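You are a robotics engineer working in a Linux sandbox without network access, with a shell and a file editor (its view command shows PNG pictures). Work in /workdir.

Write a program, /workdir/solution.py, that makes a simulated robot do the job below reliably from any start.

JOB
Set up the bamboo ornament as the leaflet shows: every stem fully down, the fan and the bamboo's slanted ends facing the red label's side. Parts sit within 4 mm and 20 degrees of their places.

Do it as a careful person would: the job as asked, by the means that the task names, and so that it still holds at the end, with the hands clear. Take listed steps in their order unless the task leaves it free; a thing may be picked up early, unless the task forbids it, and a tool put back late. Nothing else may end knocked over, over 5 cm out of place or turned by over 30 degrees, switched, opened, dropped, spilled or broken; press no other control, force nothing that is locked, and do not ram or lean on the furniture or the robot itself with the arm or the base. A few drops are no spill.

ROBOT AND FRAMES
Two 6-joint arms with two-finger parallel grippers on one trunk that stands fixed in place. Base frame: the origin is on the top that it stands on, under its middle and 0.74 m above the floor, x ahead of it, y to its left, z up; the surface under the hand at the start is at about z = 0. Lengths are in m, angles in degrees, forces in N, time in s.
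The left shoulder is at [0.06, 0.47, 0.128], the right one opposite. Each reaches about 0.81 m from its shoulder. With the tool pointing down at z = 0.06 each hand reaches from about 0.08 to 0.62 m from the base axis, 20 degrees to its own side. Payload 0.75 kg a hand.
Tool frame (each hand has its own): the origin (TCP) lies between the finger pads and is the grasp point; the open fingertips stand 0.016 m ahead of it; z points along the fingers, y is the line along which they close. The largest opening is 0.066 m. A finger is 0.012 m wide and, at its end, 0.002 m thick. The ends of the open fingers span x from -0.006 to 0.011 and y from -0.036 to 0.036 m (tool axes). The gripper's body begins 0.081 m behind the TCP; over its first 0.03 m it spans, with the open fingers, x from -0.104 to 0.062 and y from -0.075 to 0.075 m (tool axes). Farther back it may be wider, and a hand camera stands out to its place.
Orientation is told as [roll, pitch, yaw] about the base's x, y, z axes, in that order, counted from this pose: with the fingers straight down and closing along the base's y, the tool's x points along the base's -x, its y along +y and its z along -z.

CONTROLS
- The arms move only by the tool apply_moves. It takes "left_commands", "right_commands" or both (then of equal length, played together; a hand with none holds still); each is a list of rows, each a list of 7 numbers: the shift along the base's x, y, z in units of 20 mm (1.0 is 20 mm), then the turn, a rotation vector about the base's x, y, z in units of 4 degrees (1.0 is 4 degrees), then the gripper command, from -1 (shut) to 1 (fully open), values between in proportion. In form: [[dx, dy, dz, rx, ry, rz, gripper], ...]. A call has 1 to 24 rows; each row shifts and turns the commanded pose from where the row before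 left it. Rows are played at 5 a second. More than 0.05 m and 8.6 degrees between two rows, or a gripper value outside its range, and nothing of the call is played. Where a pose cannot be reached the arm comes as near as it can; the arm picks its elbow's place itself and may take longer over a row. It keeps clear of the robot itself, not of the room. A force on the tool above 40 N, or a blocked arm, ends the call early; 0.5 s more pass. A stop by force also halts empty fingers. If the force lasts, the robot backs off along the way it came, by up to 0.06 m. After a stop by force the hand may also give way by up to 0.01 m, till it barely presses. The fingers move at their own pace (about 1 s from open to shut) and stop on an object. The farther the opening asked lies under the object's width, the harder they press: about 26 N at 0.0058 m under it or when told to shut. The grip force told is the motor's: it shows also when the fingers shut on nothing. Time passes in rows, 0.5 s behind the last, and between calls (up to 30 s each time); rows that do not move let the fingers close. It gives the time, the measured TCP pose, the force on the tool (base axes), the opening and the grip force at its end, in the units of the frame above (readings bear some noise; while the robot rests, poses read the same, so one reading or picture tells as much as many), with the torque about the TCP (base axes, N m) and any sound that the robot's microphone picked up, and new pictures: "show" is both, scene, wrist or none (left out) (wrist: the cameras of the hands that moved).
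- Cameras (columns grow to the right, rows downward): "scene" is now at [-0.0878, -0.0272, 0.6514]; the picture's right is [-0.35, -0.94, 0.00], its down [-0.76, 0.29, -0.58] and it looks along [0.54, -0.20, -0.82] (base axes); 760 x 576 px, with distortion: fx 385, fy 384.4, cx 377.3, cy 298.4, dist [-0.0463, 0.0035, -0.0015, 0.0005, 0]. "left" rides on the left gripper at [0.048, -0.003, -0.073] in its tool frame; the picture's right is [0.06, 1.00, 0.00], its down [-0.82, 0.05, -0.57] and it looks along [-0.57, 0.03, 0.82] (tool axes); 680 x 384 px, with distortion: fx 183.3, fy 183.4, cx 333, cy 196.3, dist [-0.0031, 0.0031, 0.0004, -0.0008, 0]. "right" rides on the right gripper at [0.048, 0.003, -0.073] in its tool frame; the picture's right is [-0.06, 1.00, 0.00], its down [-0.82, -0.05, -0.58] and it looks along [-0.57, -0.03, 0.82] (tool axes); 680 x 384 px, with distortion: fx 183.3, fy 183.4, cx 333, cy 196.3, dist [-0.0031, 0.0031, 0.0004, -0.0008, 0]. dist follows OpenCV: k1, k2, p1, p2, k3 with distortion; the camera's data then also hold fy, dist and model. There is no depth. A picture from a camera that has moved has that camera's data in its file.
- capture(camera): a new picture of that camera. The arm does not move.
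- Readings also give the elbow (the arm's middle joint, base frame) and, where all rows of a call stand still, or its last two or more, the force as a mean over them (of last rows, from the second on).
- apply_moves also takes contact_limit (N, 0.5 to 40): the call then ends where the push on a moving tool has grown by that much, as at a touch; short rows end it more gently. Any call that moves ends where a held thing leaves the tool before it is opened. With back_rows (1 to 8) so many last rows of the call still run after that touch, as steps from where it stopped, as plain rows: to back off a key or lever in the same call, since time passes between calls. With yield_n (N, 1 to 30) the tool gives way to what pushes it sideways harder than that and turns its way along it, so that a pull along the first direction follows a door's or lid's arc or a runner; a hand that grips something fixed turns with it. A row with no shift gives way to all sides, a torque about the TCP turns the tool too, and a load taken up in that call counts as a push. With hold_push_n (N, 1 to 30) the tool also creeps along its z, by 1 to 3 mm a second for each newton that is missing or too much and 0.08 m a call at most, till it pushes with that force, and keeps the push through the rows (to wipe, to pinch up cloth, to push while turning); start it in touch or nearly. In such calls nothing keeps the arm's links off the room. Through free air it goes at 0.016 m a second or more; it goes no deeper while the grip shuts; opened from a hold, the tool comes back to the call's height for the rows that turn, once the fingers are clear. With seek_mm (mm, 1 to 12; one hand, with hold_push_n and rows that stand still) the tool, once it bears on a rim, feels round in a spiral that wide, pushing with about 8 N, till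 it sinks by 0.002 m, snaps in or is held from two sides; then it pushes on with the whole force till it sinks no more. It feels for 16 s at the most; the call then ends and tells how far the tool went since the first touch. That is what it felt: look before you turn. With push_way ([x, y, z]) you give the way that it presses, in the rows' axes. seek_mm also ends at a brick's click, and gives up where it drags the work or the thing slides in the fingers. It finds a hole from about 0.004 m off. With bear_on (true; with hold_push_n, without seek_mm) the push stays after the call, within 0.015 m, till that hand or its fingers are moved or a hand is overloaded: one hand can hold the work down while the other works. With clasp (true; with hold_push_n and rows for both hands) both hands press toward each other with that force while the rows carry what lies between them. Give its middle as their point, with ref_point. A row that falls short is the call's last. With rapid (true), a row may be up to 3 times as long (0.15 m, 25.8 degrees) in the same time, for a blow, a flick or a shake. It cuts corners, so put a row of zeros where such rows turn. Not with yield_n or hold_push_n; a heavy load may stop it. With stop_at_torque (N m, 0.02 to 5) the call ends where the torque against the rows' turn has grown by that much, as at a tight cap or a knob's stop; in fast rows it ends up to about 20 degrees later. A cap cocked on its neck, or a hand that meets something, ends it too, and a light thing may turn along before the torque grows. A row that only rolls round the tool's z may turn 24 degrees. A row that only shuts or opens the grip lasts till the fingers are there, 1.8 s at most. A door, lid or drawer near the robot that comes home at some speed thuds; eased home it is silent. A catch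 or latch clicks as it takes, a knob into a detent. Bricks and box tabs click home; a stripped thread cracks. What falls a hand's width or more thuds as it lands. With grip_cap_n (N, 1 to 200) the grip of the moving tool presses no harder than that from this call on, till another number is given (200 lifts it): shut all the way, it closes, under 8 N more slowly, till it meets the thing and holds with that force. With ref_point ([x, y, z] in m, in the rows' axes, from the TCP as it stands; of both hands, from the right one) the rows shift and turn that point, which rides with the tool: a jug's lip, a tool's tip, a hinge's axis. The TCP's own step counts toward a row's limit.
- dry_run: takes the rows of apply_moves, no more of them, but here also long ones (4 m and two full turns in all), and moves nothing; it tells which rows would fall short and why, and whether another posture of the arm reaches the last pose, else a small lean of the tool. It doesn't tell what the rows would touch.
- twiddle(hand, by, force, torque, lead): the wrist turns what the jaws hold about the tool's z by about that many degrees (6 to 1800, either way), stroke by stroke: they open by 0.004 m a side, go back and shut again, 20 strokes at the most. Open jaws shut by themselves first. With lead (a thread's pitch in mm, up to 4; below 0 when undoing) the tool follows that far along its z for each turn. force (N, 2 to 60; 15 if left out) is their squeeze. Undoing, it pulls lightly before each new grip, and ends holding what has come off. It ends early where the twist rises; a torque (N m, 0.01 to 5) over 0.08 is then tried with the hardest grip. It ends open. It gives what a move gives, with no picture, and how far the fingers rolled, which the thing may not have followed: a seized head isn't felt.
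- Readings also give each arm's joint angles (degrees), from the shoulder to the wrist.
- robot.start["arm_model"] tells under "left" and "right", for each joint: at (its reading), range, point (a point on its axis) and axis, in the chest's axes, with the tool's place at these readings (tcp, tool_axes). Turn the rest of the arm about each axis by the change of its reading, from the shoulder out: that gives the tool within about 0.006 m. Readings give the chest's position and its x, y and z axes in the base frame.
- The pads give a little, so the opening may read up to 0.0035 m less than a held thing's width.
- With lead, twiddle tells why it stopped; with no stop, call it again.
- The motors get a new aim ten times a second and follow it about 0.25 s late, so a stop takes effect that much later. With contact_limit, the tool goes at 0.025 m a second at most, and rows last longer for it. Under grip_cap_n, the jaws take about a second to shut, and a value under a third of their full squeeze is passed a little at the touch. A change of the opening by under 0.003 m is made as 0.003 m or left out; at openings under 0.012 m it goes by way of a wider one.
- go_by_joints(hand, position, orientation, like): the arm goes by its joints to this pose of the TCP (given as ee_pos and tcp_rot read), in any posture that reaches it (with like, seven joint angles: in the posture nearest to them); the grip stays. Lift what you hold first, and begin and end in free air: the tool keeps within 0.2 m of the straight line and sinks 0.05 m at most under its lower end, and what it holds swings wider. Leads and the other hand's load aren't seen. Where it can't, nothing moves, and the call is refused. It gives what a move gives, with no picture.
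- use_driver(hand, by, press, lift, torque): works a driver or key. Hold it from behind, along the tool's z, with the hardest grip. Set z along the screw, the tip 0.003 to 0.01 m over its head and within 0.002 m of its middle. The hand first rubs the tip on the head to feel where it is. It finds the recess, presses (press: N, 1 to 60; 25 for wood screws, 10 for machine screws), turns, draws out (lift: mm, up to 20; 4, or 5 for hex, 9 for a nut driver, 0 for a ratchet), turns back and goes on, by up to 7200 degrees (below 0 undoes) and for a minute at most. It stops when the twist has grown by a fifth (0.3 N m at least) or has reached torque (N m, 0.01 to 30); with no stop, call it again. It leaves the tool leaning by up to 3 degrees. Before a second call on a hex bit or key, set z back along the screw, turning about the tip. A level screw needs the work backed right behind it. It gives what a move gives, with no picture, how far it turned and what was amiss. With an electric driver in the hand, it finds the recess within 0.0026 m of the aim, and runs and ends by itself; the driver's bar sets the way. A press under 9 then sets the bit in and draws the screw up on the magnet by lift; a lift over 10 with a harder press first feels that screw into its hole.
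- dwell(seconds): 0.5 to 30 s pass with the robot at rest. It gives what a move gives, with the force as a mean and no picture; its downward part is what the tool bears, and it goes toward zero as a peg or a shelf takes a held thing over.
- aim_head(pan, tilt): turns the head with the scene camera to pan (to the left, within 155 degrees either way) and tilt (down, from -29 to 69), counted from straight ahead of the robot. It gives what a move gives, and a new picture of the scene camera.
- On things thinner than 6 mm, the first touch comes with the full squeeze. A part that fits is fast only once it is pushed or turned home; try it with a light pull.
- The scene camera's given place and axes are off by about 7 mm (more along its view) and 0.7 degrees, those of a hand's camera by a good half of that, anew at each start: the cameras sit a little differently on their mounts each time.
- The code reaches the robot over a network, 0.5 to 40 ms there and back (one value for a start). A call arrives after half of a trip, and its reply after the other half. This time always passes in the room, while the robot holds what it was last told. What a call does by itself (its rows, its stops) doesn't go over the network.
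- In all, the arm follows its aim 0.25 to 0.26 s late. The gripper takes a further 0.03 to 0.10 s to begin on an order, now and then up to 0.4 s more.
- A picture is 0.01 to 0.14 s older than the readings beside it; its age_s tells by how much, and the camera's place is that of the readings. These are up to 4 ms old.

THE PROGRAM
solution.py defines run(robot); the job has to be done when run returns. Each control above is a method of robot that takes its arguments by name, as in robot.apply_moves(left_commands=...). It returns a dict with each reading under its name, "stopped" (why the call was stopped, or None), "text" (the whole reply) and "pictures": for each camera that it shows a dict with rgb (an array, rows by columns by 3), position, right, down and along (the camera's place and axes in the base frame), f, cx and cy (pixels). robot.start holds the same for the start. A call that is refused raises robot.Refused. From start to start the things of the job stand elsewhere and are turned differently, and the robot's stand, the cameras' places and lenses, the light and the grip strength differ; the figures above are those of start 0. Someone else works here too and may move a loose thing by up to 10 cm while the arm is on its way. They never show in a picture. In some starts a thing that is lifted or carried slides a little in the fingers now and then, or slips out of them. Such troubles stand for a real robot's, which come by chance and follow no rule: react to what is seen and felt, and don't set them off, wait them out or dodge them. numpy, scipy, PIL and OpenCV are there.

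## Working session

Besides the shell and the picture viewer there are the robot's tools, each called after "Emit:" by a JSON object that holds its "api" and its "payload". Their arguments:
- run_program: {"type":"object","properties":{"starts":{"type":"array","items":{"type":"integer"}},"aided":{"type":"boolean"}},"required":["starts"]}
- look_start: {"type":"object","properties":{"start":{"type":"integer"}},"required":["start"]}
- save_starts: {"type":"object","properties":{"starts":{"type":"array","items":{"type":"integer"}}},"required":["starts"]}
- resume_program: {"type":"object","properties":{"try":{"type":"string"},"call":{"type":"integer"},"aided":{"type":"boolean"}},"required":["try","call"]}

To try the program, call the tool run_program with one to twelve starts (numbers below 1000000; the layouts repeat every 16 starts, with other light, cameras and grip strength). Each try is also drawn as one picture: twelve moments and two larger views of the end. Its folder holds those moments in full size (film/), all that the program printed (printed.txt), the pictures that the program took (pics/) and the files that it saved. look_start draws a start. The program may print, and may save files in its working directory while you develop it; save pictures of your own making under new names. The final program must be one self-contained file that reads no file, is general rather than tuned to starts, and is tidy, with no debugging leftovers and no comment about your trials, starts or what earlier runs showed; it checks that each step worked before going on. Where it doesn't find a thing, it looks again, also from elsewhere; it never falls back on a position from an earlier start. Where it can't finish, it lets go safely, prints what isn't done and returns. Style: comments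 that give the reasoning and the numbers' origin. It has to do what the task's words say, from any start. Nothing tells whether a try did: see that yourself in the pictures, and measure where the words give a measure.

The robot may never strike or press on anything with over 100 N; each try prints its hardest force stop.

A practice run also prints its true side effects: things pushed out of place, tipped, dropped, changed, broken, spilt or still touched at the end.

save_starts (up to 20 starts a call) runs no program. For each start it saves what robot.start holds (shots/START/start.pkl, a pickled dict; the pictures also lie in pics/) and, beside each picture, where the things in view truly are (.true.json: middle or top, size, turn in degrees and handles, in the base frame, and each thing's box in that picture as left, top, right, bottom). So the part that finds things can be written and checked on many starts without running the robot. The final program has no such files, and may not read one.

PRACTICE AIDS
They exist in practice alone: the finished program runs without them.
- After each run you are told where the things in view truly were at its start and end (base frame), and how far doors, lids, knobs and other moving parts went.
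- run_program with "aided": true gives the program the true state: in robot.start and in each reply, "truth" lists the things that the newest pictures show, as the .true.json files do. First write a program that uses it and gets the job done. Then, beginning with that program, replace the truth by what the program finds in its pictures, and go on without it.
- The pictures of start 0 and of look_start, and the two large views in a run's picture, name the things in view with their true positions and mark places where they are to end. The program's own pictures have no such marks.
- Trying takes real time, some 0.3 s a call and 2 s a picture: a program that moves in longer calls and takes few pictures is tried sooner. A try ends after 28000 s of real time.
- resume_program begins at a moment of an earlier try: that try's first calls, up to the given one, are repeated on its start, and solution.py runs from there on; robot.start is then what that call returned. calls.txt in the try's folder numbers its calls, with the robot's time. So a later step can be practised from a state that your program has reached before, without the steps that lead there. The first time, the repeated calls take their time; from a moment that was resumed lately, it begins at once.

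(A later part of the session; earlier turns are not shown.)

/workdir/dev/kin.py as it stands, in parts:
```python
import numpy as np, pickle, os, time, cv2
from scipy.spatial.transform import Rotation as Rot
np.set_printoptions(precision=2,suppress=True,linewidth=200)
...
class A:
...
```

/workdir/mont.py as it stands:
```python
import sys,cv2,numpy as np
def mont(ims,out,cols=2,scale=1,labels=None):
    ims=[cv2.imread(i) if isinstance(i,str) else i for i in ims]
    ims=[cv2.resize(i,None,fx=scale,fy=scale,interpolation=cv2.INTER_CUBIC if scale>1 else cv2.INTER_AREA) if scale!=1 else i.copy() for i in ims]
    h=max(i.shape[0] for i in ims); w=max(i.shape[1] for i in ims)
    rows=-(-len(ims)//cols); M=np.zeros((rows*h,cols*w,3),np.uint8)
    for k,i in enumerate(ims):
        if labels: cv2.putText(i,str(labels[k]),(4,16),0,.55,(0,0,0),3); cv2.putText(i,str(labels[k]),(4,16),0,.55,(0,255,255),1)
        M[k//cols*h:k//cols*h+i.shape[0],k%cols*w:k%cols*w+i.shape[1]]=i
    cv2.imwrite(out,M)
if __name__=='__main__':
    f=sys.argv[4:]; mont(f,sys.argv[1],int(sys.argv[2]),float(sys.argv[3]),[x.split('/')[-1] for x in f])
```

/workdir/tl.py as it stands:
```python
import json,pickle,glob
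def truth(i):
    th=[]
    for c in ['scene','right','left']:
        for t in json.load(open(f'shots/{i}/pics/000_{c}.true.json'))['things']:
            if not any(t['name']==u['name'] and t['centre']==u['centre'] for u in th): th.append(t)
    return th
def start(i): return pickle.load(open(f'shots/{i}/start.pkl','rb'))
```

View /workdir/v/m.png

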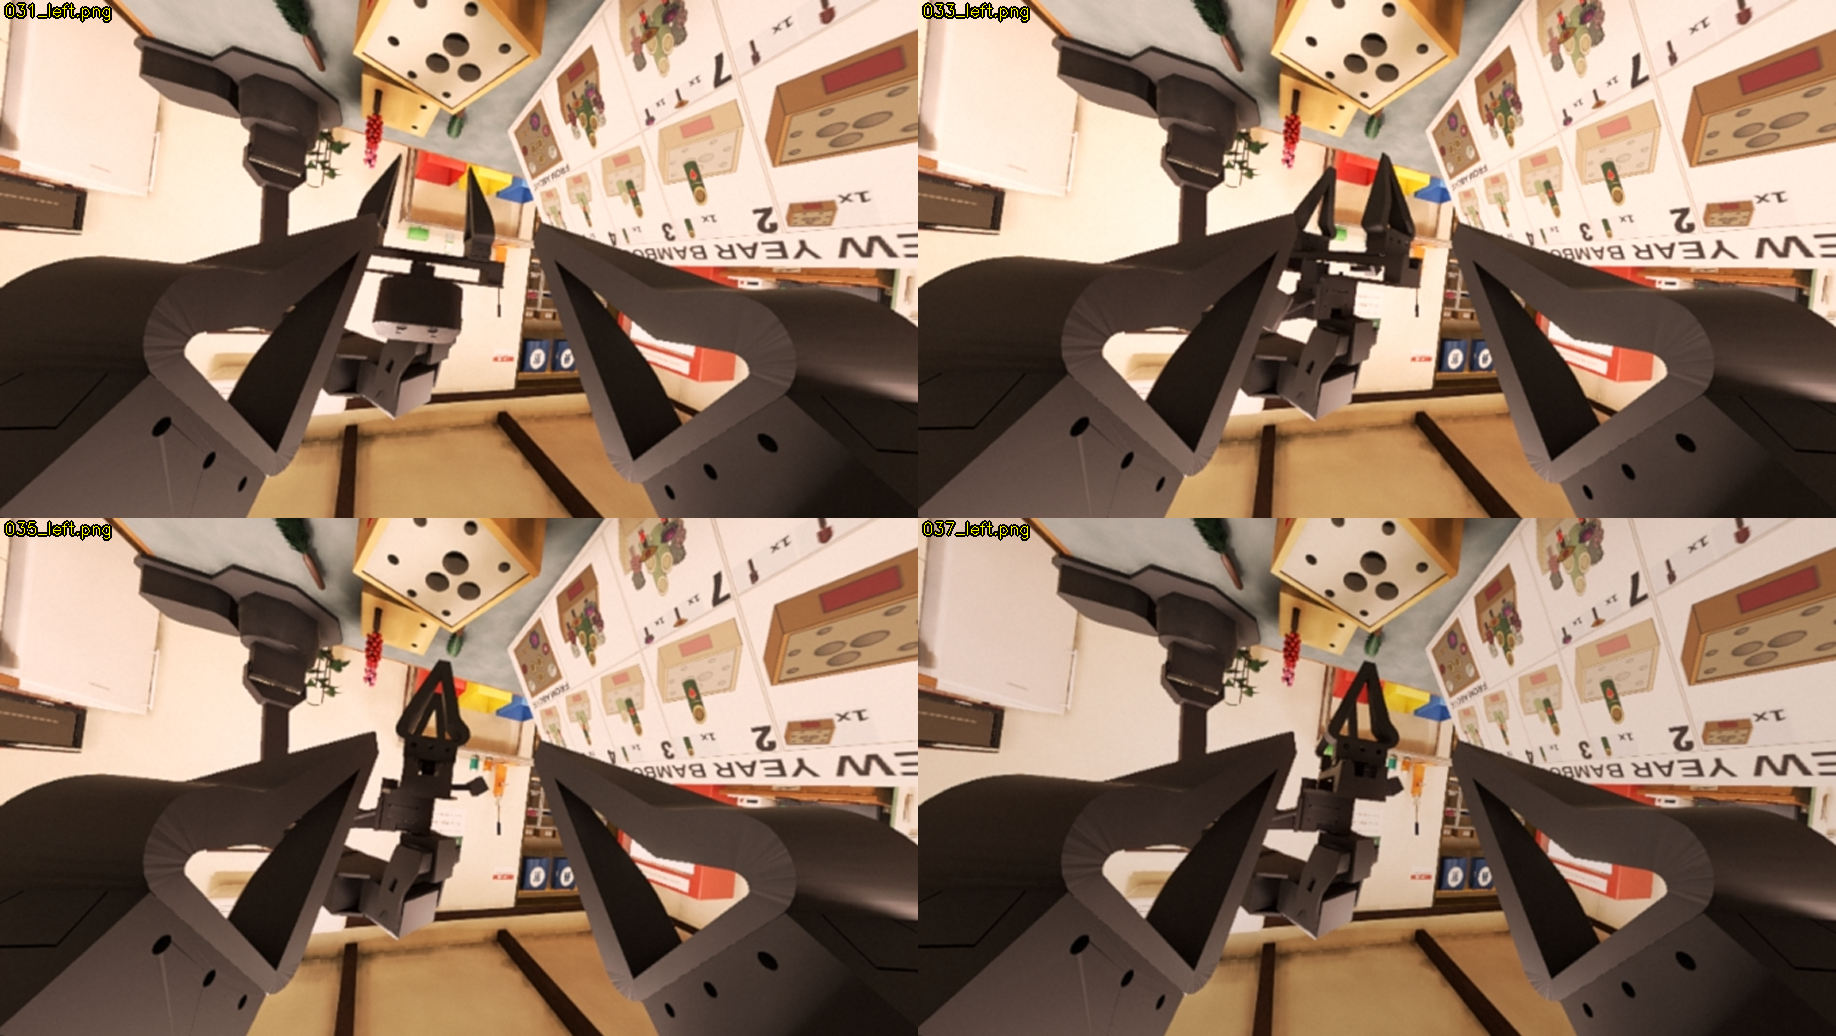

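```bash
mkdir -p /workdir/src; cd /workdir/src
cat > a_head.py <<'E'
import cv2
import numpy as np
from scipy.ndimage import map_coordinates
from scipy.optimize import least_squares
from scipy.spatial.transform import Rotation

MM, DEG = 1e-3, np.pi / 180
X, Y, Z = np.eye(3)


class Trouble(Exception):
    """A step did not work; the caller looks again and tries anew."""


# ---------------------------------------------------------------- poses
# A pose is a 4 x 4 matrix. All helpers also take stacks of them.

def pose(rotation=np.eye(3), position=(0, 0, 0)):
    rotation, position = np.asarray(rotation, float), np.asarray(position, float)
    T = np.zeros(np.broadcast_shapes(rotation.shape[:-2], position.shape[:-1]) + (4, 4))
    T[..., :3, :3], T[..., :3, 3], T[..., 3, 3] = rotation, position, 1
    return T


def shift(position):
    return pose(position=position)


def along(axis, distance):
    return shift(np.multiply.outer(distance, axis))


def turn(axis, angle):
    return twist(np.multiply.outer(angle, np.r_[0, 0, 0, axis]))


def twist(step):
    """The pose of a shift (first three numbers) and a rotation vector (last three)."""
    step = np.asarray(step, float)
    rotation = Rotation.from_rotvec(step[..., 3:].reshape(-1, 3)).as_matrix()
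    return pose(rotation.reshape(step.shape[:-1] + (3, 3)), step[..., :3])


def inverse(T):
    back = np.swapaxes(T[..., :3, :3], -1, -2)
    return pose(back, -(back @ T[..., :3, 3:])[..., 0])


def carry(T, points):
    """Points (..., n, 3) given in the frame T, in the frame that T is given in."""
    return points @ np.swapaxes(T[..., :3, :3], -1, -2) + T[..., None, :3, 3]


def difference(start, end):
    """The shift and the rotation vector, in base axes, that lead from one pose to another."""
    rotation = end[..., :3, :3] @ np.swapaxes(start[..., :3, :3], -1, -2)
    vector = Rotation.from_matrix(rotation.reshape(-1, 3, 3)).as_rotvec()
    return np.concatenate([end[..., :3, 3] - start[..., :3, 3],
                           vector.reshape(rotation.shape[:-2] + (3,))], -1)


def norm(v):
    return np.linalg.norm(v, axis=-1)


def unit(v):
    return v / (norm(v)[..., None] + 1e-12)


def wrapped(angle):
    return (angle + np.pi) % (2 * np.pi) - np.pi


def heading(T):
    return np.arctan2(T[..., 1, 0], T[..., 0, 0])


def grid(*axes):
    """All combinations of the given values, one in each row."""
    return np.stack(np.meshgrid(*axes, indexing="ij"), -1).reshape(-1, len(axes)).astype(float)


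E
cat > b_kin.py <<'E'
# ---------------------------------------------------------------- the arm's geometry
# Link lengths and the upper arm's crank are those of robot.start["arm_model"]. The joint limits
# are its ranges less a reserve; the wrist is kept bent one way, clear of its singular posture,
# so that every tool pose has one posture and the robot's own choice agrees with ours.
UPPER_ARM, CRANK, FOREARM, WRIST_TO_TCP = 0.30594, 11.31 * DEG, 0.3, 0.19974
SHOULDERS = {"left": np.array([0.06, 0.47, 0.128]), "right": np.array([0.06, -0.47, 0.128])}
LOWEST = np.array([-165, -96, 22, -162, 14, -162]) * DEG
HIGHEST = np.array([165, 65, 170, 162, 120, 162]) * DEG
WIDEST = 0.066


def links(q, shoulder):
    """Tool pose, elbow and wrist for joint angles q (..., 6)."""
    upper = turn(Z, q[..., 0]) @ turn(Y, q[..., 1] + CRANK)
    fore = upper @ turn(Y, q[..., 2] - CRANK)
    tool = fore @ turn(Z, q[..., 3]) @ turn(Y, q[..., 4]) @ turn(Z, q[..., 5])
    elbow = shoulder + UPPER_ARM * upper[..., :3, 2]
    wrist = elbow + FOREARM * fore[..., :3, 2]
    tool[..., :3, 3] = wrist + WRIST_TO_TCP * tool[..., :3, 2]
    return tool, elbow, wrist


def posture(tool, shoulder):
    """Joint angles for tool poses, and how far they keep from the limits (below 0: no way)."""
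    wrist = tool[..., :3, 3] - WRIST_TO_TCP * tool[..., :3, 2] - shoulder
    waist = np.arctan2(wrist[..., 1], wrist[..., 0])
    cosine = (norm(wrist) ** 2 - UPPER_ARM ** 2 - FOREARM ** 2) / (2 * UPPER_ARM * FOREARM)
    bend = np.arccos(np.clip(cosine, -1, 1))
    lean = (np.arctan2(norm(wrist[..., :2]), wrist[..., 2])
            - np.arctan2(FOREARM * np.sin(bend), UPPER_ARM + FOREARM * np.cos(bend)))
    hand = turn(Y, -lean - bend) @ turn(Z, -waist) @ tool
    q = np.stack([waist, lean - CRANK, bend + CRANK,
                  np.arctan2(hand[..., 1, 2], hand[..., 0, 2]),
                  np.arccos(np.clip(hand[..., 2, 2], -1, 1)),
                  np.arctan2(hand[..., 2, 1], -hand[..., 2, 0])], -1)
    return q, np.minimum(q - LOWEST, HIGHEST - q).min(-1)


def tool_facing(azimuth, tilt):
    """The tool tilted from straight down toward an azimuth, its camera on the lower side."""
    return turn(Z, azimuth) @ turn(Y, np.pi - np.asarray(tilt))


# The gripper as balls (x, y, z, radius in mm, tool axes), from the task's figures and from
# pictures of one hand taken by the other. A finger is a wedge: (z, from x, to x, thickness).
FINGER = [(15, -3, 8, 2.5), (10, -4.5, 9.5, 4), (4, -7, 11.5, 6), (-3, -9.5, 13.5, 8.5),
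          (-12, -13, 16.5, 11.5), (-23, -17, 20, 15.5), (-35, -22, 24, 19.5),
          (-47, -25, 27, 23), (-65, -21, 22, 26)]
FINGER_BALLS = MM * np.array([(x, t / 2, z, t / 2) for z, x0, x1, t in FINGER for x in
                              np.linspace(x0 + t / 2, x1 - t / 2, 3 if z < 0 else 4)])
BODY_BALLS = MM * np.array(
    [(x, y, -86, 12) for x in (-11, 12) for y in np.linspace(-66, 66, 9)]      # finger rail
    + [(-30, y, -86, 12) for y in (-18, 0, 18)] + [(-50, 0, -100, 16)]        # bracket
    + [(-86, 0, -116, 33), (48, 0, -82, 19), (32, 0, -92, 12)]                # both cameras
    + [(-10, 0, -113, 33), (-5, 0, -145, 32), (0, 0, -175, 34), (0, 0, -200, 36)])  # to the wrist


def gripper_balls(opening):
    """(n, 4) in tool axes, the fingers first."""
    finger = FINGER_BALLS + [0, opening / 2, 0, 0]
    return np.vstack([finger, finger * [1, -1, 1, 1], BODY_BALLS])


def arm_balls(q, shoulder, on_tool):
    """Centres (..., n, 3) and radii (n) of the whole arm, with the given balls on its tool."""
    tool, elbow, wrist = links(q, shoulder)
    fore = np.linspace(0, 0.86, 7)[:, None]
    upper = np.linspace(0.45, 0.85, 4)[:, None]
    centres = np.concatenate([carry(tool, on_tool[:, :3]),
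                              elbow[..., None, :] * (1 - fore) + wrist[..., None, :] * fore,
                              shoulder * (1 - upper) + elbow[..., None, :] * upper], -2)
    return centres, np.r_[on_tool[:, 3], [0.045] * 7, [0.055] * 4]


# ---------------------------------------------------------------- obstacles

class Solid:
    """A box with rounded upright edges; fully rounded, a cylinder. Sizes in mm, in its frame."""

    def __init__(self, frame, x, y, z, rounding=0.0):
        spans = MM * np.array([x, y, z], float)
        self.half = (spans[:, 1] - spans[:, 0]) / 2
        self.frame, self.rounding = frame @ shift(spans.mean(1)), rounding * MM
        self.extent = np.abs(self.frame[:3, :3]) @ self.half

    def distance(self, points):
        local = np.abs((points - self.frame[:3, 3]) @ self.frame[:3, :3]) - self.half
        side = corner_distance(local[:, 0] + self.rounding, local[:, 1] + self.rounding)
        return corner_distance(side - self.rounding, local[:, 2])


def corner_distance(a, b):
    return np.hypot(np.maximum(a, 0), np.maximum(b, 0)) + np.minimum(np.maximum(a, b), 0)


def cylinder(frame, radius, z):
    return Solid(frame, (-radius, radius), (-radius, radius), z, radius)


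AMPLE = 0.03  # gaps are not worked out beyond this


def gaps(centres, radii, solids, balls=None):
    """The gap between each ball and the nearest solid, or the nearest of some other balls."""
    points = centres.reshape(-1, 3)
    size = np.broadcast_to(radii, centres.shape[:-1]).ravel()
    gap = np.full(len(points), AMPLE)
    columns = np.ascontiguousarray(points.T)

    def within(middle, extent):
        near = np.flatnonzero(np.abs(columns[2] - middle[2]) < size + (extent[2] + AMPLE))
        for i in (1, 0):
            near = near[np.abs(columns[i, near] - middle[i]) < size[near] + (extent[i] + AMPLE)]
        return near

    for solid in solids:
        near = within(solid.frame[:3, 3], solid.extent)
        if len(near):
            gap[near] = np.minimum(gap[near], solid.distance(points[near]) - size[near])
    if balls is not None:
        others, other_radii = balls
        low, high = (others - other_radii[:, None]).min(0), (others + other_radii[:, None]).max(0)
        near = within((low + high) / 2, (high - low) / 2)
        for some in np.array_split(near, len(near) // 4000 + 1):
            apart = cdist(points[some], others) - other_radii
            gap[some] = np.minimum(gap[some], apart.min(1) - size[some])
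    return gap.reshape(centres.shape[:-1])


E
sed -i 's/^from scipy.spatial.transform import Rotation/from scipy.spatial.distance import cdist\nfrom scipy.spatial.transform import Rotation/' a_head.py
cd ..; python3 - <<'E'
from tl import *
import numpy as np
names={}
for i in list(range(32))+[43,59,75,1003]:
    for t in truth(i):
        if 'size' in t and not any(k in t['name'] for k in['pine','kale','bamboo','sprig','fan','ornament']):
            names.setdefault(t['name'],[]).append(t['centre']+t['size']+[t.get('yaw',0)])
for n,v in names.items():
    v=np.array(v); print(n,len(v),v.min(0),v.max(0))
print([ (i,t) for i in range(16) for t in truth(i) if t['name']=='bamboo stand'][:2])
E
```

```text
wiring chart 32 [  0.601   0.49    0.163   0.42    0.178   0.325 -90.   ] [  0.651   0.54    0.163   0.42    0.178   0.325 -90.   ]
blue plug 32 [ 3.28e-01  3.42e-01  7.00e-03  1.60e-02  1.40e-02  4.60e-02 -9.00e+01] [ 3.78e-01  3.92e-01  7.00e-03  1.60e-02  1.40e-02  4.60e-02 -9.00e+01]
yellow plug 63 [ 3.30e-01  1.66e-01  7.00e-03  1.60e-02  1.40e-02  5.00e-02 -9.00e+01] [ 3.80e-01  3.36e-01  7.00e-03  1.60e-02  1.40e-02  5.00e-02 -9.00e+01]
[(6, {'name': 'bamboo stand', 'centre': [0.32, 0.066, 0.014], 'size': [0.166, 0.128, 0.028], 'yaw': -84.0, 'tilt': 0, 'foot_top_z': [0.0, 0.028], 'box': [219, 237, 332, 334]})]
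```

```bash
cd /workdir/src
cat > c_parts.py <<'E'
# ---------------------------------------------------------------- the ornament
# Sizes in mm, measured on the parts. The base's frame lies on the table under its middle with
# the red label toward -y. A part's frame lies in its foot with z along its stem; the fan and the
# bamboos' slanted ends face its -y, so a part in its place is turned just like the base.
BASE_HALF, BASE_TOP, RIM_TOP, HOLE_FLOOR = 75, 66, 68, 26
STEM, CANE = 5.5, 13.5  # radii of the sprigs' stems and of the bamboos
HOLES = MM * np.array([(17, -2), (-17, -2), (0, 33), (-51, 37), (51, 37),
                       (55, -15), (-55, -15), (28, -53), (-28, -53)])
HOLE_RADII = MM * np.array([14.3] * 3 + [6.3] * 6)
HOLE_MOUTHS = np.c_[HOLES, np.full(len(HOLES), BASE_TOP * MM)]


class Kind:
    """A sort of part: a round stem up to the neck, and above it a head."""

    def __init__(self, name, length, neck, stem, head, colour, depth=None, faced=False):
        self.name, self.length, self.neck, self.stem, self.head = name, length, neck, stem, head
        self.colour, self.depth, self.faced = colour, depth, faced

    def solids(self, frame):
        top = (self.neck, self.length)
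        head = (cylinder(frame, self.head, top) if self.depth is None else
                Solid(frame, (-self.head, self.head), (-self.depth, self.depth), top))
        return [cylinder(frame, self.stem, (0, self.neck)), head]

    def balls(self):
        """(n, 4) in the part's frame, the foot first."""
        stem = [(0, 0, z, self.stem) for z in np.arange(self.stem, self.neck, self.stem + 3)]
        radius = self.depth or min(self.head, (self.length - self.neck) / 2)
        across = (np.linspace(-1, 1, 5) * (self.head - radius))[:5 if self.depth else 1]
        head = [(x if self.depth else 0, 0, z, radius if self.depth else self.head) for x in across
                for z in np.linspace(self.neck + radius, self.length - radius, 4)]
        return MM * np.array(stem + head)


SHORT = Kind("short bamboo", 125, 90, CANE, CANE, "cane", faced=True)
MIDDLE = Kind("middle bamboo", 155, 120, CANE, CANE, "cane", faced=True)
TALL = Kind("tall bamboo", 185, 150, CANE, CANE, "cane", faced=True)
PINE = Kind("pine sprig", 128, 60, STEM, 15, "needles")
BERRY = Kind("berry sprig", 117, 60, STEM, 13.5, "red")
PLUM = Kind("plum blossom sprig", 125, 60, STEM, 12.5, "pink")
FAN = Kind("gold fan", 90, 55, STEM, 27, "gold", depth=4, faced=True)
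KALE = Kind("kale rosette", 76, 50, STEM, 21, "purple")
ORDER = [SHORT, MIDDLE, TALL, PINE, PINE, BERRY, PLUM, FAN, KALE]  # the leaflet's, and HOLES'


E
cat > d_arm.py <<'E'
# ---------------------------------------------------------------- moving an arm

class Arm:
    """One arm. Its readings are off by some mm and degrees; `errors` holds what explains that:
    six joint offsets, a shift of the shoulder, and a shift and a turn of the camera on its mount.
    Everything outside this class is in true poses and true joint angles."""

    ERROR_SIZES = np.r_[np.array([1, 0.7, 0.7, 2.5, 2.5, 3]) * DEG, [6 * MM] * 3,
                        [3 * MM] * 3, [0.4 * DEG] * 3]
    LEVERS = np.array([0.6, 0.6, 0.5, 0.25, 0.3, 0.13])  # how far each joint moves the hand, m/rad

    def __init__(self, robot, side, scene):
        self.robot, self.side, self.scene = robot, side, scene
        self.other, self.errors = None, np.zeros(len(self.ERROR_SIZES))
        self.opening = WIDEST  # as told to the fingers
        self.load = None       # the Part in the fingers
        self.take_reading(robot.start)
        picture = robot.start["pictures"][side]
        axes = np.array([picture["right"], picture["down"], picture["along"]]).T
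        camera = pose(Rotation.from_matrix(axes).as_matrix(), picture["position"])
        self.mount = inverse(self.reading[1]) @ camera
        self.lens = Lens(picture)

    def take_reading(self, reply):
        joints = np.delete(reply[self.side + "_joint angles"], 2) * DEG
        if self.side == "left":
            joints *= [-1, 1, 1, -1, 1, -1]  # its rolling joints count the other way
        rotation = Rotation.from_euler("xyz", reply[self.side + "_tcp_rot"], degrees=True)
        self.reading = joints, pose(rotation.as_matrix() @ np.diag([-1, 1, -1]),
                                    reply[self.side + "_ee_pos"])
        self.width = reply[self.side + "_gripper_width"]
        self.force = np.array(reply[self.side + "_wrist_force"])

    def true_tool(self, joints, read_tool, errors):
        shoulder = SHOULDERS[self.side]
        return (links(joints + errors[:6], shoulder + errors[6:9])[0]
                @ inverse(links(joints, shoulder)[0]) @ read_tool)

    @property
    def shoulder(self):
        return SHOULDERS[self.side] + self.errors[6:9]

    @property
    def camera(self):
        """The camera's pose on the tool."""
        return self.mount @ twist(self.errors[9:])

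    @property
    def tool(self):
        return self.true_tool(*self.reading, self.errors)

    @property
    def q(self):
        return posture(self.tool, self.shoulder)[0]

    def on_tool(self):
        """The balls that ride on the tool as it is now, its load among them."""
        balls = gripper_balls(self.width)
        return np.vstack([balls, self.load.balls_in(self.load.grip)]) if self.load else balls

    def balls(self):
        return arm_balls(self.q, self.shoulder, self.on_tool())

    def clearance(self, q, on_tool=None, solids=None, shun_other=True):
        """The least gap to anything in postures q. Parts far from the TCP count as a little
        bigger, since a degree or two of sag moves them more."""
        on_tool = self.on_tool() if on_tool is None else on_tool
        centres, radii = arm_balls(q, self.shoulder, on_tool)
        count = len(on_tool)
        radii[:count] += 0.03 * norm(on_tool[:, :3])
        gap = gaps(centres, radii, self.scene.solids() if solids is None else solids,
                   self.other.balls() if shun_other else None).min(-1)
        own = norm(centres[..., :count:3, None, :] - centres[..., None, -4:, :])
        return np.minimum(gap, (own - radii[:count:3, None] - radii[-4:]).min((-1, -2)))

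    def call(self, control, **arguments):
        reply = getattr(self.robot, control)(**arguments)
        self.take_reading(reply)
        self.other.take_reading(reply)
        return reply

    def rows(self, postures):
        """Rows through these postures. They count from where the arm is read to be: whatever
        the command now lies ahead of it (sag, friction) is carried along, and mostly fits."""
        read = links(np.vstack([self.q, postures]) - self.errors[:6], SHOULDERS[self.side])[0]
        steps = difference(read[:-1], read[1:]) / ([20 * MM] * 3 + [4 * DEG] * 3)
        return [[*map(float, step), self.grip_command] for step in steps]

    @property
    def grip_command(self):
        return float(np.clip(2 * self.opening / WIDEST - 1, -1, 1))

    def still(self, count):
        return [[0.0] * 6 + [self.grip_command]] * count

    def play(self, rows, picture=False, **options):
        for first in range(0, len(rows), 24):
            last = first + 24 >= len(rows)
            reply = self.call("apply_moves", show="wrist" if picture and last else "none",
                              **{self.side + "_commands": rows[first:first + 24]}, **options)
            if reply["stopped"]:
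                break
        return reply

    def line(self, goal, step=10 * MM):
        """Postures that take the tool straight to a pose."""
        start = self.tool
        way = difference(start, goal)
        count = int(np.ceil(max(norm(way[:3]) / step, norm(way[3:]) / (5 * DEG), 1)))
        steps = twist(np.linspace(0, 1, count + 1)[1:, None] * way)
        poses = pose(steps[:, :3, :3] @ start[:3, :3], steps[:, :3, 3] + start[:3, 3])
        return posture(poses, self.shoulder)[0]

    def glide(self, goal, step=10 * MM, **options):
        return self.play(self.rows(self.line(goal, step)), **options)

    def settle(self, goal, within, point=(0, 0, 0), tries=5):
        """Works a point of the tool in on its place in a pose: friction leaves it short."""
        for _ in range(tries):
            miss = carry(goal, np.array([point])) - carry(self.tool, np.array([point]))
            if norm(miss)[0] < within and norm(difference(self.tool, goal)[3:]) < 1.5 * DEG:
                return
            self.glide(goal)

    def set_opening(self, opening):
        self.opening = opening
        return self.play(self.still(1))

    def route(self, goal, rng):
        """Postures from here to a goal, joined by straight runs in the joints that keep clear of
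        everything: the shortest way through random stops, its legs checked only as needed."""
        ends = np.array([self.q, goal])
        on_tool, solids = self.on_tool(), self.scene.solids()
        at_ends = self.clearance(ends, on_tool, solids)

        def free(q):
            # Near its ends a way may be as tight as they are; it has to open up from there.
            away = norm((q[:, None] - ends) * self.LEVERS)
            needed = np.minimum((at_ends - 3 * MM + 0.06 * away).min(1), 18 * MM)
            return self.clearance(q, on_tool, solids) >= needed

        def leg_free(a, b):
            count = int(np.abs(b - a) @ self.LEVERS / (15 * MM)) + 3
            return free(np.linspace(a, b, count)).all()

        if leg_free(*ends):
            return ends
        for spread in (1, 2):
            share = np.clip(rng.uniform(-0.4, 1.4, (400, 1)), 0, 1)
            tools = links(ends[0] * (1 - share) + ends[1] * share, self.shoulder)[0]
            size = rng.uniform(0.1, 1, (400, 1))
            tools[:, :3, 3] += size * (rng.normal(0, 0.05 * spread, (400, 3)) + 0.17 * Z)
            tools = tools @ turn(X, 0) @ twist(size * rng.normal(0, 1, (400, 6))
                                              * ([0] * 3 + [0.25 * spread] * 3))
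            stops, room = posture(tools, self.shoulder)
            stops = stops[room > 0]
            stops = np.vstack([ends, stops[free(stops)][:120]])
            length = cdist(stops * self.LEVERS, stops * self.LEVERS) ** 1.1 + 0.03
            checked = np.zeros(length.shape, bool)
            length[0, 1] = length[1, 0] = np.inf
            for _ in range(250):
                total, before = dijkstra(length, indices=0, return_predecessors=True)
                if not np.isfinite(total[1]):
                    break
                way = [1]
                while way[-1]:
                    way.append(before[way[-1]])
                for a, b in zip(way, way[1:]):
                    if not checked[a, b] and not leg_free(stops[a], stops[b]):
                        length[a, b] = length[b, a] = np.inf
                        break
                    checked[a, b] = checked[b, a] = True
                else:
                    return stops[way[::-1]]
        raise Trouble(f"no free way for the {self.side} arm")

    def travel(self, goal, picture=False):
        """Goes to a posture around the obstacles, slowly at both ends."""
        way = self.route(goal, self.scene.rng)
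        fine = np.vstack([np.linspace(a, b, 40)[1:] for a, b in zip(way, way[1:])])
        fine = np.vstack([way[:1], fine])
        tools = links(fine, self.shoulder)[0]
        steps = difference(tools[:-1], tools[1:])
        # A row is at most 32 mm, 7.5 degrees of the tool and 10 degrees of any joint.
        time = np.r_[0, np.cumsum(np.max([norm(steps[:, :3]) / (32 * MM),
                                          norm(steps[:, 3:]) / (7.5 * DEG),
                                          np.abs(np.diff(fine, axis=0)).max(1) / (10 * DEG)], 0))]
        pace = np.minimum(1, 0.4 * (1 + np.arange(int(time[-1]) + 3)))
        pace = np.minimum(pace, pace[::-1])
        ticks = np.cumsum(pace) / pace.sum() * time[-1]
        postures = np.stack([np.interp(ticks, time, joint) for joint in fine.T], 1)
        reply = self.play(self.rows(postures) + self.still(2 if picture else 0), picture)
        if reply["stopped"]:
            raise Trouble(f"the {self.side} arm was stopped: {reply['stopped']}")
        return reply


E
sed -i 's/^from scipy.spatial.distance import cdist/from scipy.sparse.csgraph import dijkstra\nfrom scipy.spatial.distance import cdist/' a_head.py
sed -i 's/tools = tools @ turn(X, 0) @ twist/tools = tools @ twist/' d_arm.py
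cat > e_view.py <<'E'
# ---------------------------------------------------------------- pictures

class Lens:
    """A hand camera, with its pictures' distortion taken out."""

    def __init__(self, picture):
        self.focal = np.array([picture["f"], picture.get("fy", picture["f"])])
        self.centre = np.array([picture["cx"], picture["cy"]])
        self.size = np.array(picture["rgb"].shape[1::-1])
        matrix = np.diag([*self.focal, 1.0])
        matrix[:2, 2] = self.centre
        self.maps = cv2.initUndistortRectifyMap(matrix, np.array(picture.get("dist", [0.0] * 5)),
                                                None, matrix, tuple(self.size), cv2.CV_32FC1)

    def straightened(self, rgb):
        return cv2.remap(np.ascontiguousarray(rgb), *self.maps, cv2.INTER_CUBIC)

    def pixels(self, points):
        """Of points in camera axes; those behind the camera land far outside the picture."""
        return points[..., :2] / np.maximum(points[..., 2:], 1e-4) * self.focal + self.centre

    def rays(self, pixels):
        return np.concatenate([(pixels - self.centre) / self.focal, np.ones_like(pixels[..., :1])], -1)

    def open_area(self, camera, opening):
        """The pixels that the hand's own fingers do not cover, with 2 mm to spare."""
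        area = np.ones(self.size[::-1], np.uint8)
        area[(self.maps[0] < 2) | (self.maps[0] > self.size[0] - 3)
             | (self.maps[1] < 2) | (self.maps[1] > self.size[1] - 3)] = 0
        for side in (-1, 1):
            corners = np.array([(x * MM, side * (opening / 2 + y * MM), (z + 2.5) * MM)
                                for z, x0, x1, thick in FINGER[:-1] for x in (x0 - 1, x1 + 1)
                                for y in (-1.5, thick + 1.5)])
            seen = carry(inverse(camera), corners)
            outline = cv2.convexHull(self.pixels(seen).astype(np.int32))
            cv2.fillConvexPoly(area, outline, 0)
        return area


def lookup(image, pixels):
    """The image's values at the nearest pixels; what lies outside gets those of its border."""
    columns = np.clip(pixels[..., 0] + 0.5, 0, image.shape[1] - 1).astype(np.intp)
    return image[np.clip(pixels[..., 1] + 0.5, 0, image.shape[0] - 1).astype(np.intp), columns]


class View:
    """A picture of a hand camera, with the arm's reading at that time."""

    def __init__(self, arm, reply):
        self.arm, self.lens, self.reading = arm, arm.lens, arm.reading
        self.rgb = self.lens.straightened(reply["pictures"][arm.side]["rgb"])
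        self.opening = arm.width
        self.place()

    def place(self):
        """Works out the camera's pose with the arm's errors as they are known by now."""
        self.tool = self.arm.true_tool(*self.reading, self.arm.errors)
        self.camera = self.tool @ self.arm.camera
        self.eye = self.camera[:3, 3]

    def pixels(self, points):
        return self.lens.pixels((points - self.eye) @ self.camera[:3, :3])

    def on_level(self, pixels, z):
        """Where the rays through these pixels meet a level plane."""
        rays = self.lens.rays(pixels) @ self.camera[:3, :3].T
        return self.eye + rays * (z - self.eye[2]) / np.minimum(rays[..., 2:], -1e-3)


# ---------------------------------------------------------------- the base's holes

def dark_spots(rgb):
    """The outlines (32 pixels each, to a fraction) of dark ellipses on a bright ground."""
    grey = rgb.astype(np.float32).mean(2)
    ground = cv2.morphologyEx(grey, cv2.MORPH_CLOSE, np.ones((51, 51), np.uint8))
    dark = ((grey < 0.62 * ground) & (ground > 110)).astype(np.uint8)
    angle = np.linspace(0, 2 * np.pi, 32, endpoint=False)
    circle, across = np.c_[np.cos(angle), np.sin(angle)], np.arange(-2, 3.01, 0.25)
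    spots = []
    for contour in cv2.findContours(dark, cv2.RETR_LIST, cv2.CHAIN_APPROX_NONE)[0]:
        if len(contour) < 7:
            continue
        middle, sizes, slant = cv2.fitEllipse(contour)
        half = np.array(sizes) / 2
        if not (0.6 < half[0] and half[1] < min(45, half[0] / 0.3)
                and 0.8 < cv2.contourArea(contour) / (np.pi * half.prod()) < 1.15
                and lookup(dark, np.array(middle))):
            continue
        axes = turn(Z, slant * DEG)[:2, :2]
        rim, outward = circle * half @ axes.T + middle, unit(circle / half @ axes.T)
        line = rim[:, None] + outward[:, None] * across[:, None]
        rise = np.diff(map_coordinates(grey, line[..., ::-1].transpose(2, 0, 1), order=1), axis=1)
        weight = np.maximum(rise, 0) ** 2 + 1e-9
        spots.append(rim + outward * (weight @ (across[1:] - 0.125) / weight.sum(1))[:, None])
    return spots


def find_holes(view):
    """Looks for the base's pattern of holes in one view. Gives the numbers of the holes found
    and the pixels of their middles, or None. The camera's pose may be some degrees off."""
    spots = []
    for outline in dark_spots(view.rgb):
        rim = view.on_level(outline, BASE_TOP * MM)[:, :2]
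        if norm(rim - view.eye[:2]).max() < 0.7:
            fit = np.linalg.lstsq(np.c_[2 * rim, np.ones(len(rim))], (rim ** 2).sum(1), rcond=None)[0]
            radii = norm(rim - fit[:2])
            if 4 * MM < radii.mean() < 19 * MM and radii.std() < 0.17 * radii.mean():
                spots.append((*fit[:2], radii.mean()))
    if len(spots) < 5:
        return None
    spots = np.array(spots)
    seen, model = spots[:, :2] @ [1, 1j], HOLES @ [1, 1j]
    alike = np.abs(np.log(spots[:, 2, None] / HOLE_RADII)) < 0.38
    # Any two spots taken for any two holes fix a turn, a scale and a shift; the best one wins.
    i, k = np.nonzero(alike)
    a, b = np.triu_indices(len(i), 1)
    usable = np.abs(model[k[a]] - model[k[b]]) > 50 * MM
    a, b = a[usable], b[usable]
    factor = (seen[i[a]] - seen[i[b]]) / (model[k[a]] - model[k[b]])
    usable = np.abs(np.abs(factor) - 1) < 0.25
    if not usable.any():
        return None
    a, factor = a[usable], factor[usable]
    guess = seen[i[a], None] + factor[:, None] * (model - model[k[a], None])
    apart = np.where(alike, np.abs(guess[:, None] - seen[:, None]), 1)
    best = apart[np.minimum(apart.min(1), 9 * MM).sum(1).argmin()]
    holes = np.flatnonzero(best.min(0) < 7 * MM)
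    if len(holes) < 6:
        return None
    middles = spots[best.argmin(0)[holes], :2]
    return holes, view.pixels(np.c_[middles, np.full(len(holes), BASE_TOP * MM)])


def level_pose(x, y, yaw):
    return shift([x, y, 0]) @ turn(Z, yaw)


def base_from_holes(view, holes, pixels):
    """(x, y, yaw) of the base as one view has it."""
    seen, model = view.on_level(pixels, BASE_TOP * MM)[:, :2] @ [1, 1j], HOLES[holes] @ [1, 1j]
    yaw = np.angle(np.vdot(model - model.mean(), seen - seen.mean()))
    middle = seen.mean() - np.exp(1j * yaw) * model.mean()
    return np.array([middle.real, middle.imag, yaw])


def calibrate(arms, sightings):
    """Fits both arms' errors and the base's place to views of its holes: [(view, holes, pixels)].
    Gives the base's pose and how badly each view fits (about 1 is usual)."""
    count = len(Arm.ERROR_SIZES)
    sizes = np.r_[Arm.ERROR_SIZES, Arm.ERROR_SIZES, 0.05, 0.05, 0.5]
    start = np.r_[arms[0].errors, arms[1].errors, base_from_holes(*sightings[-1])]
    # Besides the pixels' own noise, each view may be off as a whole by what the model leaves out.
    whiteners = []
    for view, _, pixels in sightings:
        points = carry(inverse(view.camera), view.on_level(pixels, BASE_TOP * MM))
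        nudges = twist(np.diag([0.4 * MM] * 3 + [0.12 * DEG] * 3))
        effects = (view.lens.pixels(carry(nudges, points)) - pixels).reshape(6, -1)
        spread = effects.T @ effects + 0.15 ** 2 * np.eye(pixels.size)
        whiteners.append(np.linalg.inv(np.linalg.cholesky(spread)))

    def misfits(x):
        mouths = carry(level_pose(*x[-3:]), HOLE_MOUTHS)
        result = [None] * len(sightings)
        for arm, errors in zip(arms, (x[:count], x[count:-3])):
            own = [n for n, sighting in enumerate(sightings) if sighting[0].arm is arm]
            if own:
                joints, tools = map(np.array, zip(*(sightings[n][0].reading for n in own)))
                cameras = arm.true_tool(joints, tools, errors) @ arm.mount @ twist(errors[9:])
                for n, seen in zip(own, arm.lens.pixels(carry(inverse(cameras), mouths))):
                    _, holes, pixels = sightings[n]
                    result[n] = whiteners[n] @ (seen[holes] - pixels).ravel()
        return result

    def residuals(x):
        return np.concatenate(misfits(x) + [x[:-3] / sizes[:-3]])

    x = least_squares(residuals, start, x_scale=sizes, loss="soft_l1", f_scale=2, max_nfev=40).x
    arms[0].errors, arms[1].errors = x[:count], x[count:-3]
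    return level_pose(*x[-3:]), np.array([np.sqrt(np.mean(m ** 2)) for m in misfits(x)])


E
cd ..; cat > t1.py <<'E'
import pickle,sys,time,types
exec(''.join(open(f'src/{f}.py').read() for f in ['a_head','b_kin','c_parts','d_arm','e_view']))
np.set_printoptions(precision=2,suppress=True,linewidth=200)
from mont import mont
for r in ['006_start8','006_start3','006_start10']:
    st,L=pickle.load(open(f'runs/{r}/log.pkl','rb'))
    rob=types.SimpleNamespace(start=st)
    arms=[Arm(rob,s,None) for s in('right','left')]; A={a.side:a for a in arms}
    S=[];V=[]; t0=time.time()
    for t,s,qc,q,d in L:
        if t=='cal' and s in d['pictures']:
            A[s].take_reading(d); v=View(A[s],d); h=find_holes(v); V.append(v)
            if h: S.append((v,*h))
    print(r,len(V),len(S),[len(s[1]) for s in S],time.time()-t0); t0=time.time()
    b,m=calibrate(arms,S); print(b[:2,3]*1000,heading(b)/DEG,m,time.time()-t0,[t for t in st['truth'] if t['name']=='ornament base'][0]['centre'])
    for v in V: v.place()
    S=[(v,*h) for v in V for h in [find_holes(v)] if h]
    b,m=calibrate(arms,S); print(len(S),b[:2,3]*1000,heading(b)/DEG,m)
    for a in arms: print(a.side,a.errors[:6]/DEG,a.errors[6:12]/MM,a.errors[12:]/DEG)
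    full=[a.errors.copy() for a in arms]
    R=[s for s in S if s[0].arm is arms[0]]
    for n in (6,8,10,14):
        es=[]
        for rep in range(3):
            idx=np.random.default_rng(rep).permutation(len(R))[:n]
            arms[0].errors=np.zeros(15); b2,m=calibrate(arms,[R[i] for i in idx])
            q=np.array([ik for ik in [posture(shift(b[:3,3]+[0,0,.12])@tool_facing(az*DEG,tl*DEG),SHOULDERS['right'])[0] for az in range(-30,180,30) for tl in (0,30,55)]])
            T=links(q,SHOULDERS['right'])[0]
            e=difference(inverse(b)@arms[0].true_tool(q,T,full[0]),inverse(b2)@arms[0].true_tool(q,T,arms[0].errors))
            es.append(np.sqrt((e**2).mean(0)))
        print(n,np.mean(es,0)/([MM]*3+[DEG]*3))
    arms[0].errors=full[0]
    ims=[]
    for a in arms:
        v=[v for v in V if v.arm is a][0]; ar=a.lens.open_area(a.camera,v.opening)
        im=np.max([u.rgb for u in V if u.arm is a],0)[...,::-1].copy(); im[ar==0,2]+=60; ims.append(im)
    mont(ims,f'v/{r}.png',2)
mont([f'v/{r}.png' for r in ['006_start8','006_start3','006_start10']],'v/m.png',1)
E
python3 t1.py
```

```text
006_start8 42 41 [9, 8, 9, 8, 8, 8, 9, 8, 9, 8, 9, 9, 9, 8, 9, 6, 6, 9, 8, 8, 9, 9, 9, 9, 9, 7, 9, 7, 7, 9, 6, 9, 9, 9, 9, 9, 9, 7, 9, 9, 7] 1.8080637454986572
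[ 217.29 -171.53] 127.10697305346098 [0.35 0.4  1.81 0.48 0.33 0.29 0.47 0.45 0.43 0.37 0.45 0.31 0.32 0.37 0.63 0.4  0.35 0.36 0.51 0.33 0.4  0.38 0.61 0.41 0.39 0.44 0.37 0.4  0.42 0.48 0.64 0.35 0.38 0.45 0.32 0.33 0.35 0.51 0.5
 0.29 0.56] 0.8202846050262451 [0.222, -0.164, 0.034]
41 [ 217.31 -171.54] 127.10581253140431 [0.34 0.4  1.78 0.47 0.33 0.29 0.47 0.43 0.44 0.38 0.46 0.32 0.32 0.37 0.63 0.4  0.36 0.35 0.51 0.35 0.4  0.38 0.6  0.41 0.4  0.44 0.37 0.39 0.42 0.48 0.66 0.33 0.39 0.44 0.33 0.33 0.34 0.5  0.51
 0.3  0.56]
right [ 0.25  0.36 -0.18 -1.28 -0.26  1.06] [-1.9  -1.31  0.35  0.39  0.03 -0.31] [-0.12 -0.11 -0.08]
left [ 0.63 -0.26  0.01 -2.57 -0.7   2.14] [1.9  1.31 2.33 4.6  3.72 0.72] [-0.27  0.19  0.11]
6 [0.24 0.28 0.59 0.07 0.05 0.03]
8 [0.1  0.11 0.37 0.05 0.03 0.03]
10 [0.09 0.15 0.4  0.04 0.04 0.03]
14 [0.15 0.17 0.21 0.05 0.03 0.04]
006_start3 42 40 [9, 8, 6, 9, 7, 9, 9, 9, 6, 9, 8, 7, 9, 8, 6, 7, 9, 9, 9, 8, 9, 9, 9, 9, 9, 7, 9, 9, 9, 9, 9, 7, 7, 9, 8, 6, 9, 7, 9, 9] 1.5661180019378662
[ 214.35 -179.36] -23.722606124136693 [0.32 0.26 0.25 0.37 0.36 0.37 0.48 0.3  0.22 0.35 0.32 0.33 0.26 0.37 0.56 0.28 0.28 0.36 0.33 0.39 0.34 0.27 0.38 0.47 0.35 0.38 0.25 0.34 0.38 0.32 0.37 0.45 0.39 0.3  0.39 0.42 0.33 0.43 0.34
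 0.28] 0.8482160568237305 [0.212, -0.186, 0.034]
40 [ 214.39 -179.38] -23.7281529404429 [0.33 0.23 0.26 0.37 0.37 0.36 0.47 0.3  0.22 0.35 0.31 0.33 0.26 0.37 0.55 0.27 0.28 0.36 0.32 0.38 0.35 0.26 0.35 0.48 0.34 0.32 0.23 0.34 0.38 0.32 0.35 0.42 0.37 0.28 0.35 0.39 0.32 0.43 0.33
 0.26]
right [-0.35  0.   -0.3   0.52  1.54 -4.93] [ 2.59  0.93  0.14 -2.42 -0.87 -1.84] [ 0.11 -0.09 -0.1 ]
left [-0.88 -0.1   0.05  2.45 -1.26 -1.64] [-2.59 -0.93  0.18  2.31  5.04  4.7 ] [-0.23 -0.16 -0.19]
6 [0.13 0.34 0.25 0.06 0.03 0.05]
8 [0.19 0.27 0.23 0.04 0.04 0.05]
10 [0.11 0.18 0.14 0.04 0.03 0.03]
14 [0.09 0.24 0.21 0.05 0.02 0.04]
006_start10 42 37 [8, 8, 7, 8, 8, 8, 9, 9, 9, 7, 9, 9, 8, 9, 9, 8, 9, 9, 9, 8, 8, 9, 9, 9, 9, 8, 9, 7, 8, 9, 9, 9, 9, 7, 9, 9, 9] 1.5774776935577393
[ 224.31 -179.29] -87.13288035083401 [0.4  0.44 0.42 0.28 0.29 0.39 0.44 0.42 2.49 0.36 0.27 0.38 0.34 0.36 0.76 0.39 0.36 0.43 0.32 0.41 0.31 0.25 0.4  0.41 0.26 0.43 0.33 0.33 2.24 0.34 0.27 0.34 0.32 0.49 0.29 0.36 0.32] 0.6321980953216553 [0.222, -0.18, 0.034]
37 [ 224.31 -179.29] -87.13199672376835 [0.41 0.46 0.43 0.29 0.29 0.37 0.42 0.4  2.58 0.33 0.26 0.35 0.34 0.36 0.8  0.4  0.36 0.42 0.3  0.4  0.32 0.24 0.39 0.38 0.23 0.36 0.32 0.31 2.26 0.34 0.26 0.33 0.32 0.49 0.29 0.36 0.32]
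right [-1.31 -0.19 -0.29  3.34  2.88 -1.57] [ 2.88 -1.84  1.3   4.85 -2.27 -3.84] [-0.3   0.37  0.15]
left [-0.18 -0.09 -0.15 -0.4  -0.62  0.59] [-2.88  1.84  0.24 -3.38  2.7   0.8 ] [0.   0.14 0.18]
6 [0.39 0.37 0.74 0.09 0.11 0.09]
8 [0.2  0.16 0.58 0.07 0.06 0.04]
10 [0.18 0.1  0.37 0.06 0.04 0.03]
14 [0.16 0.15 0.4  0.04 0.05 0.05]
```

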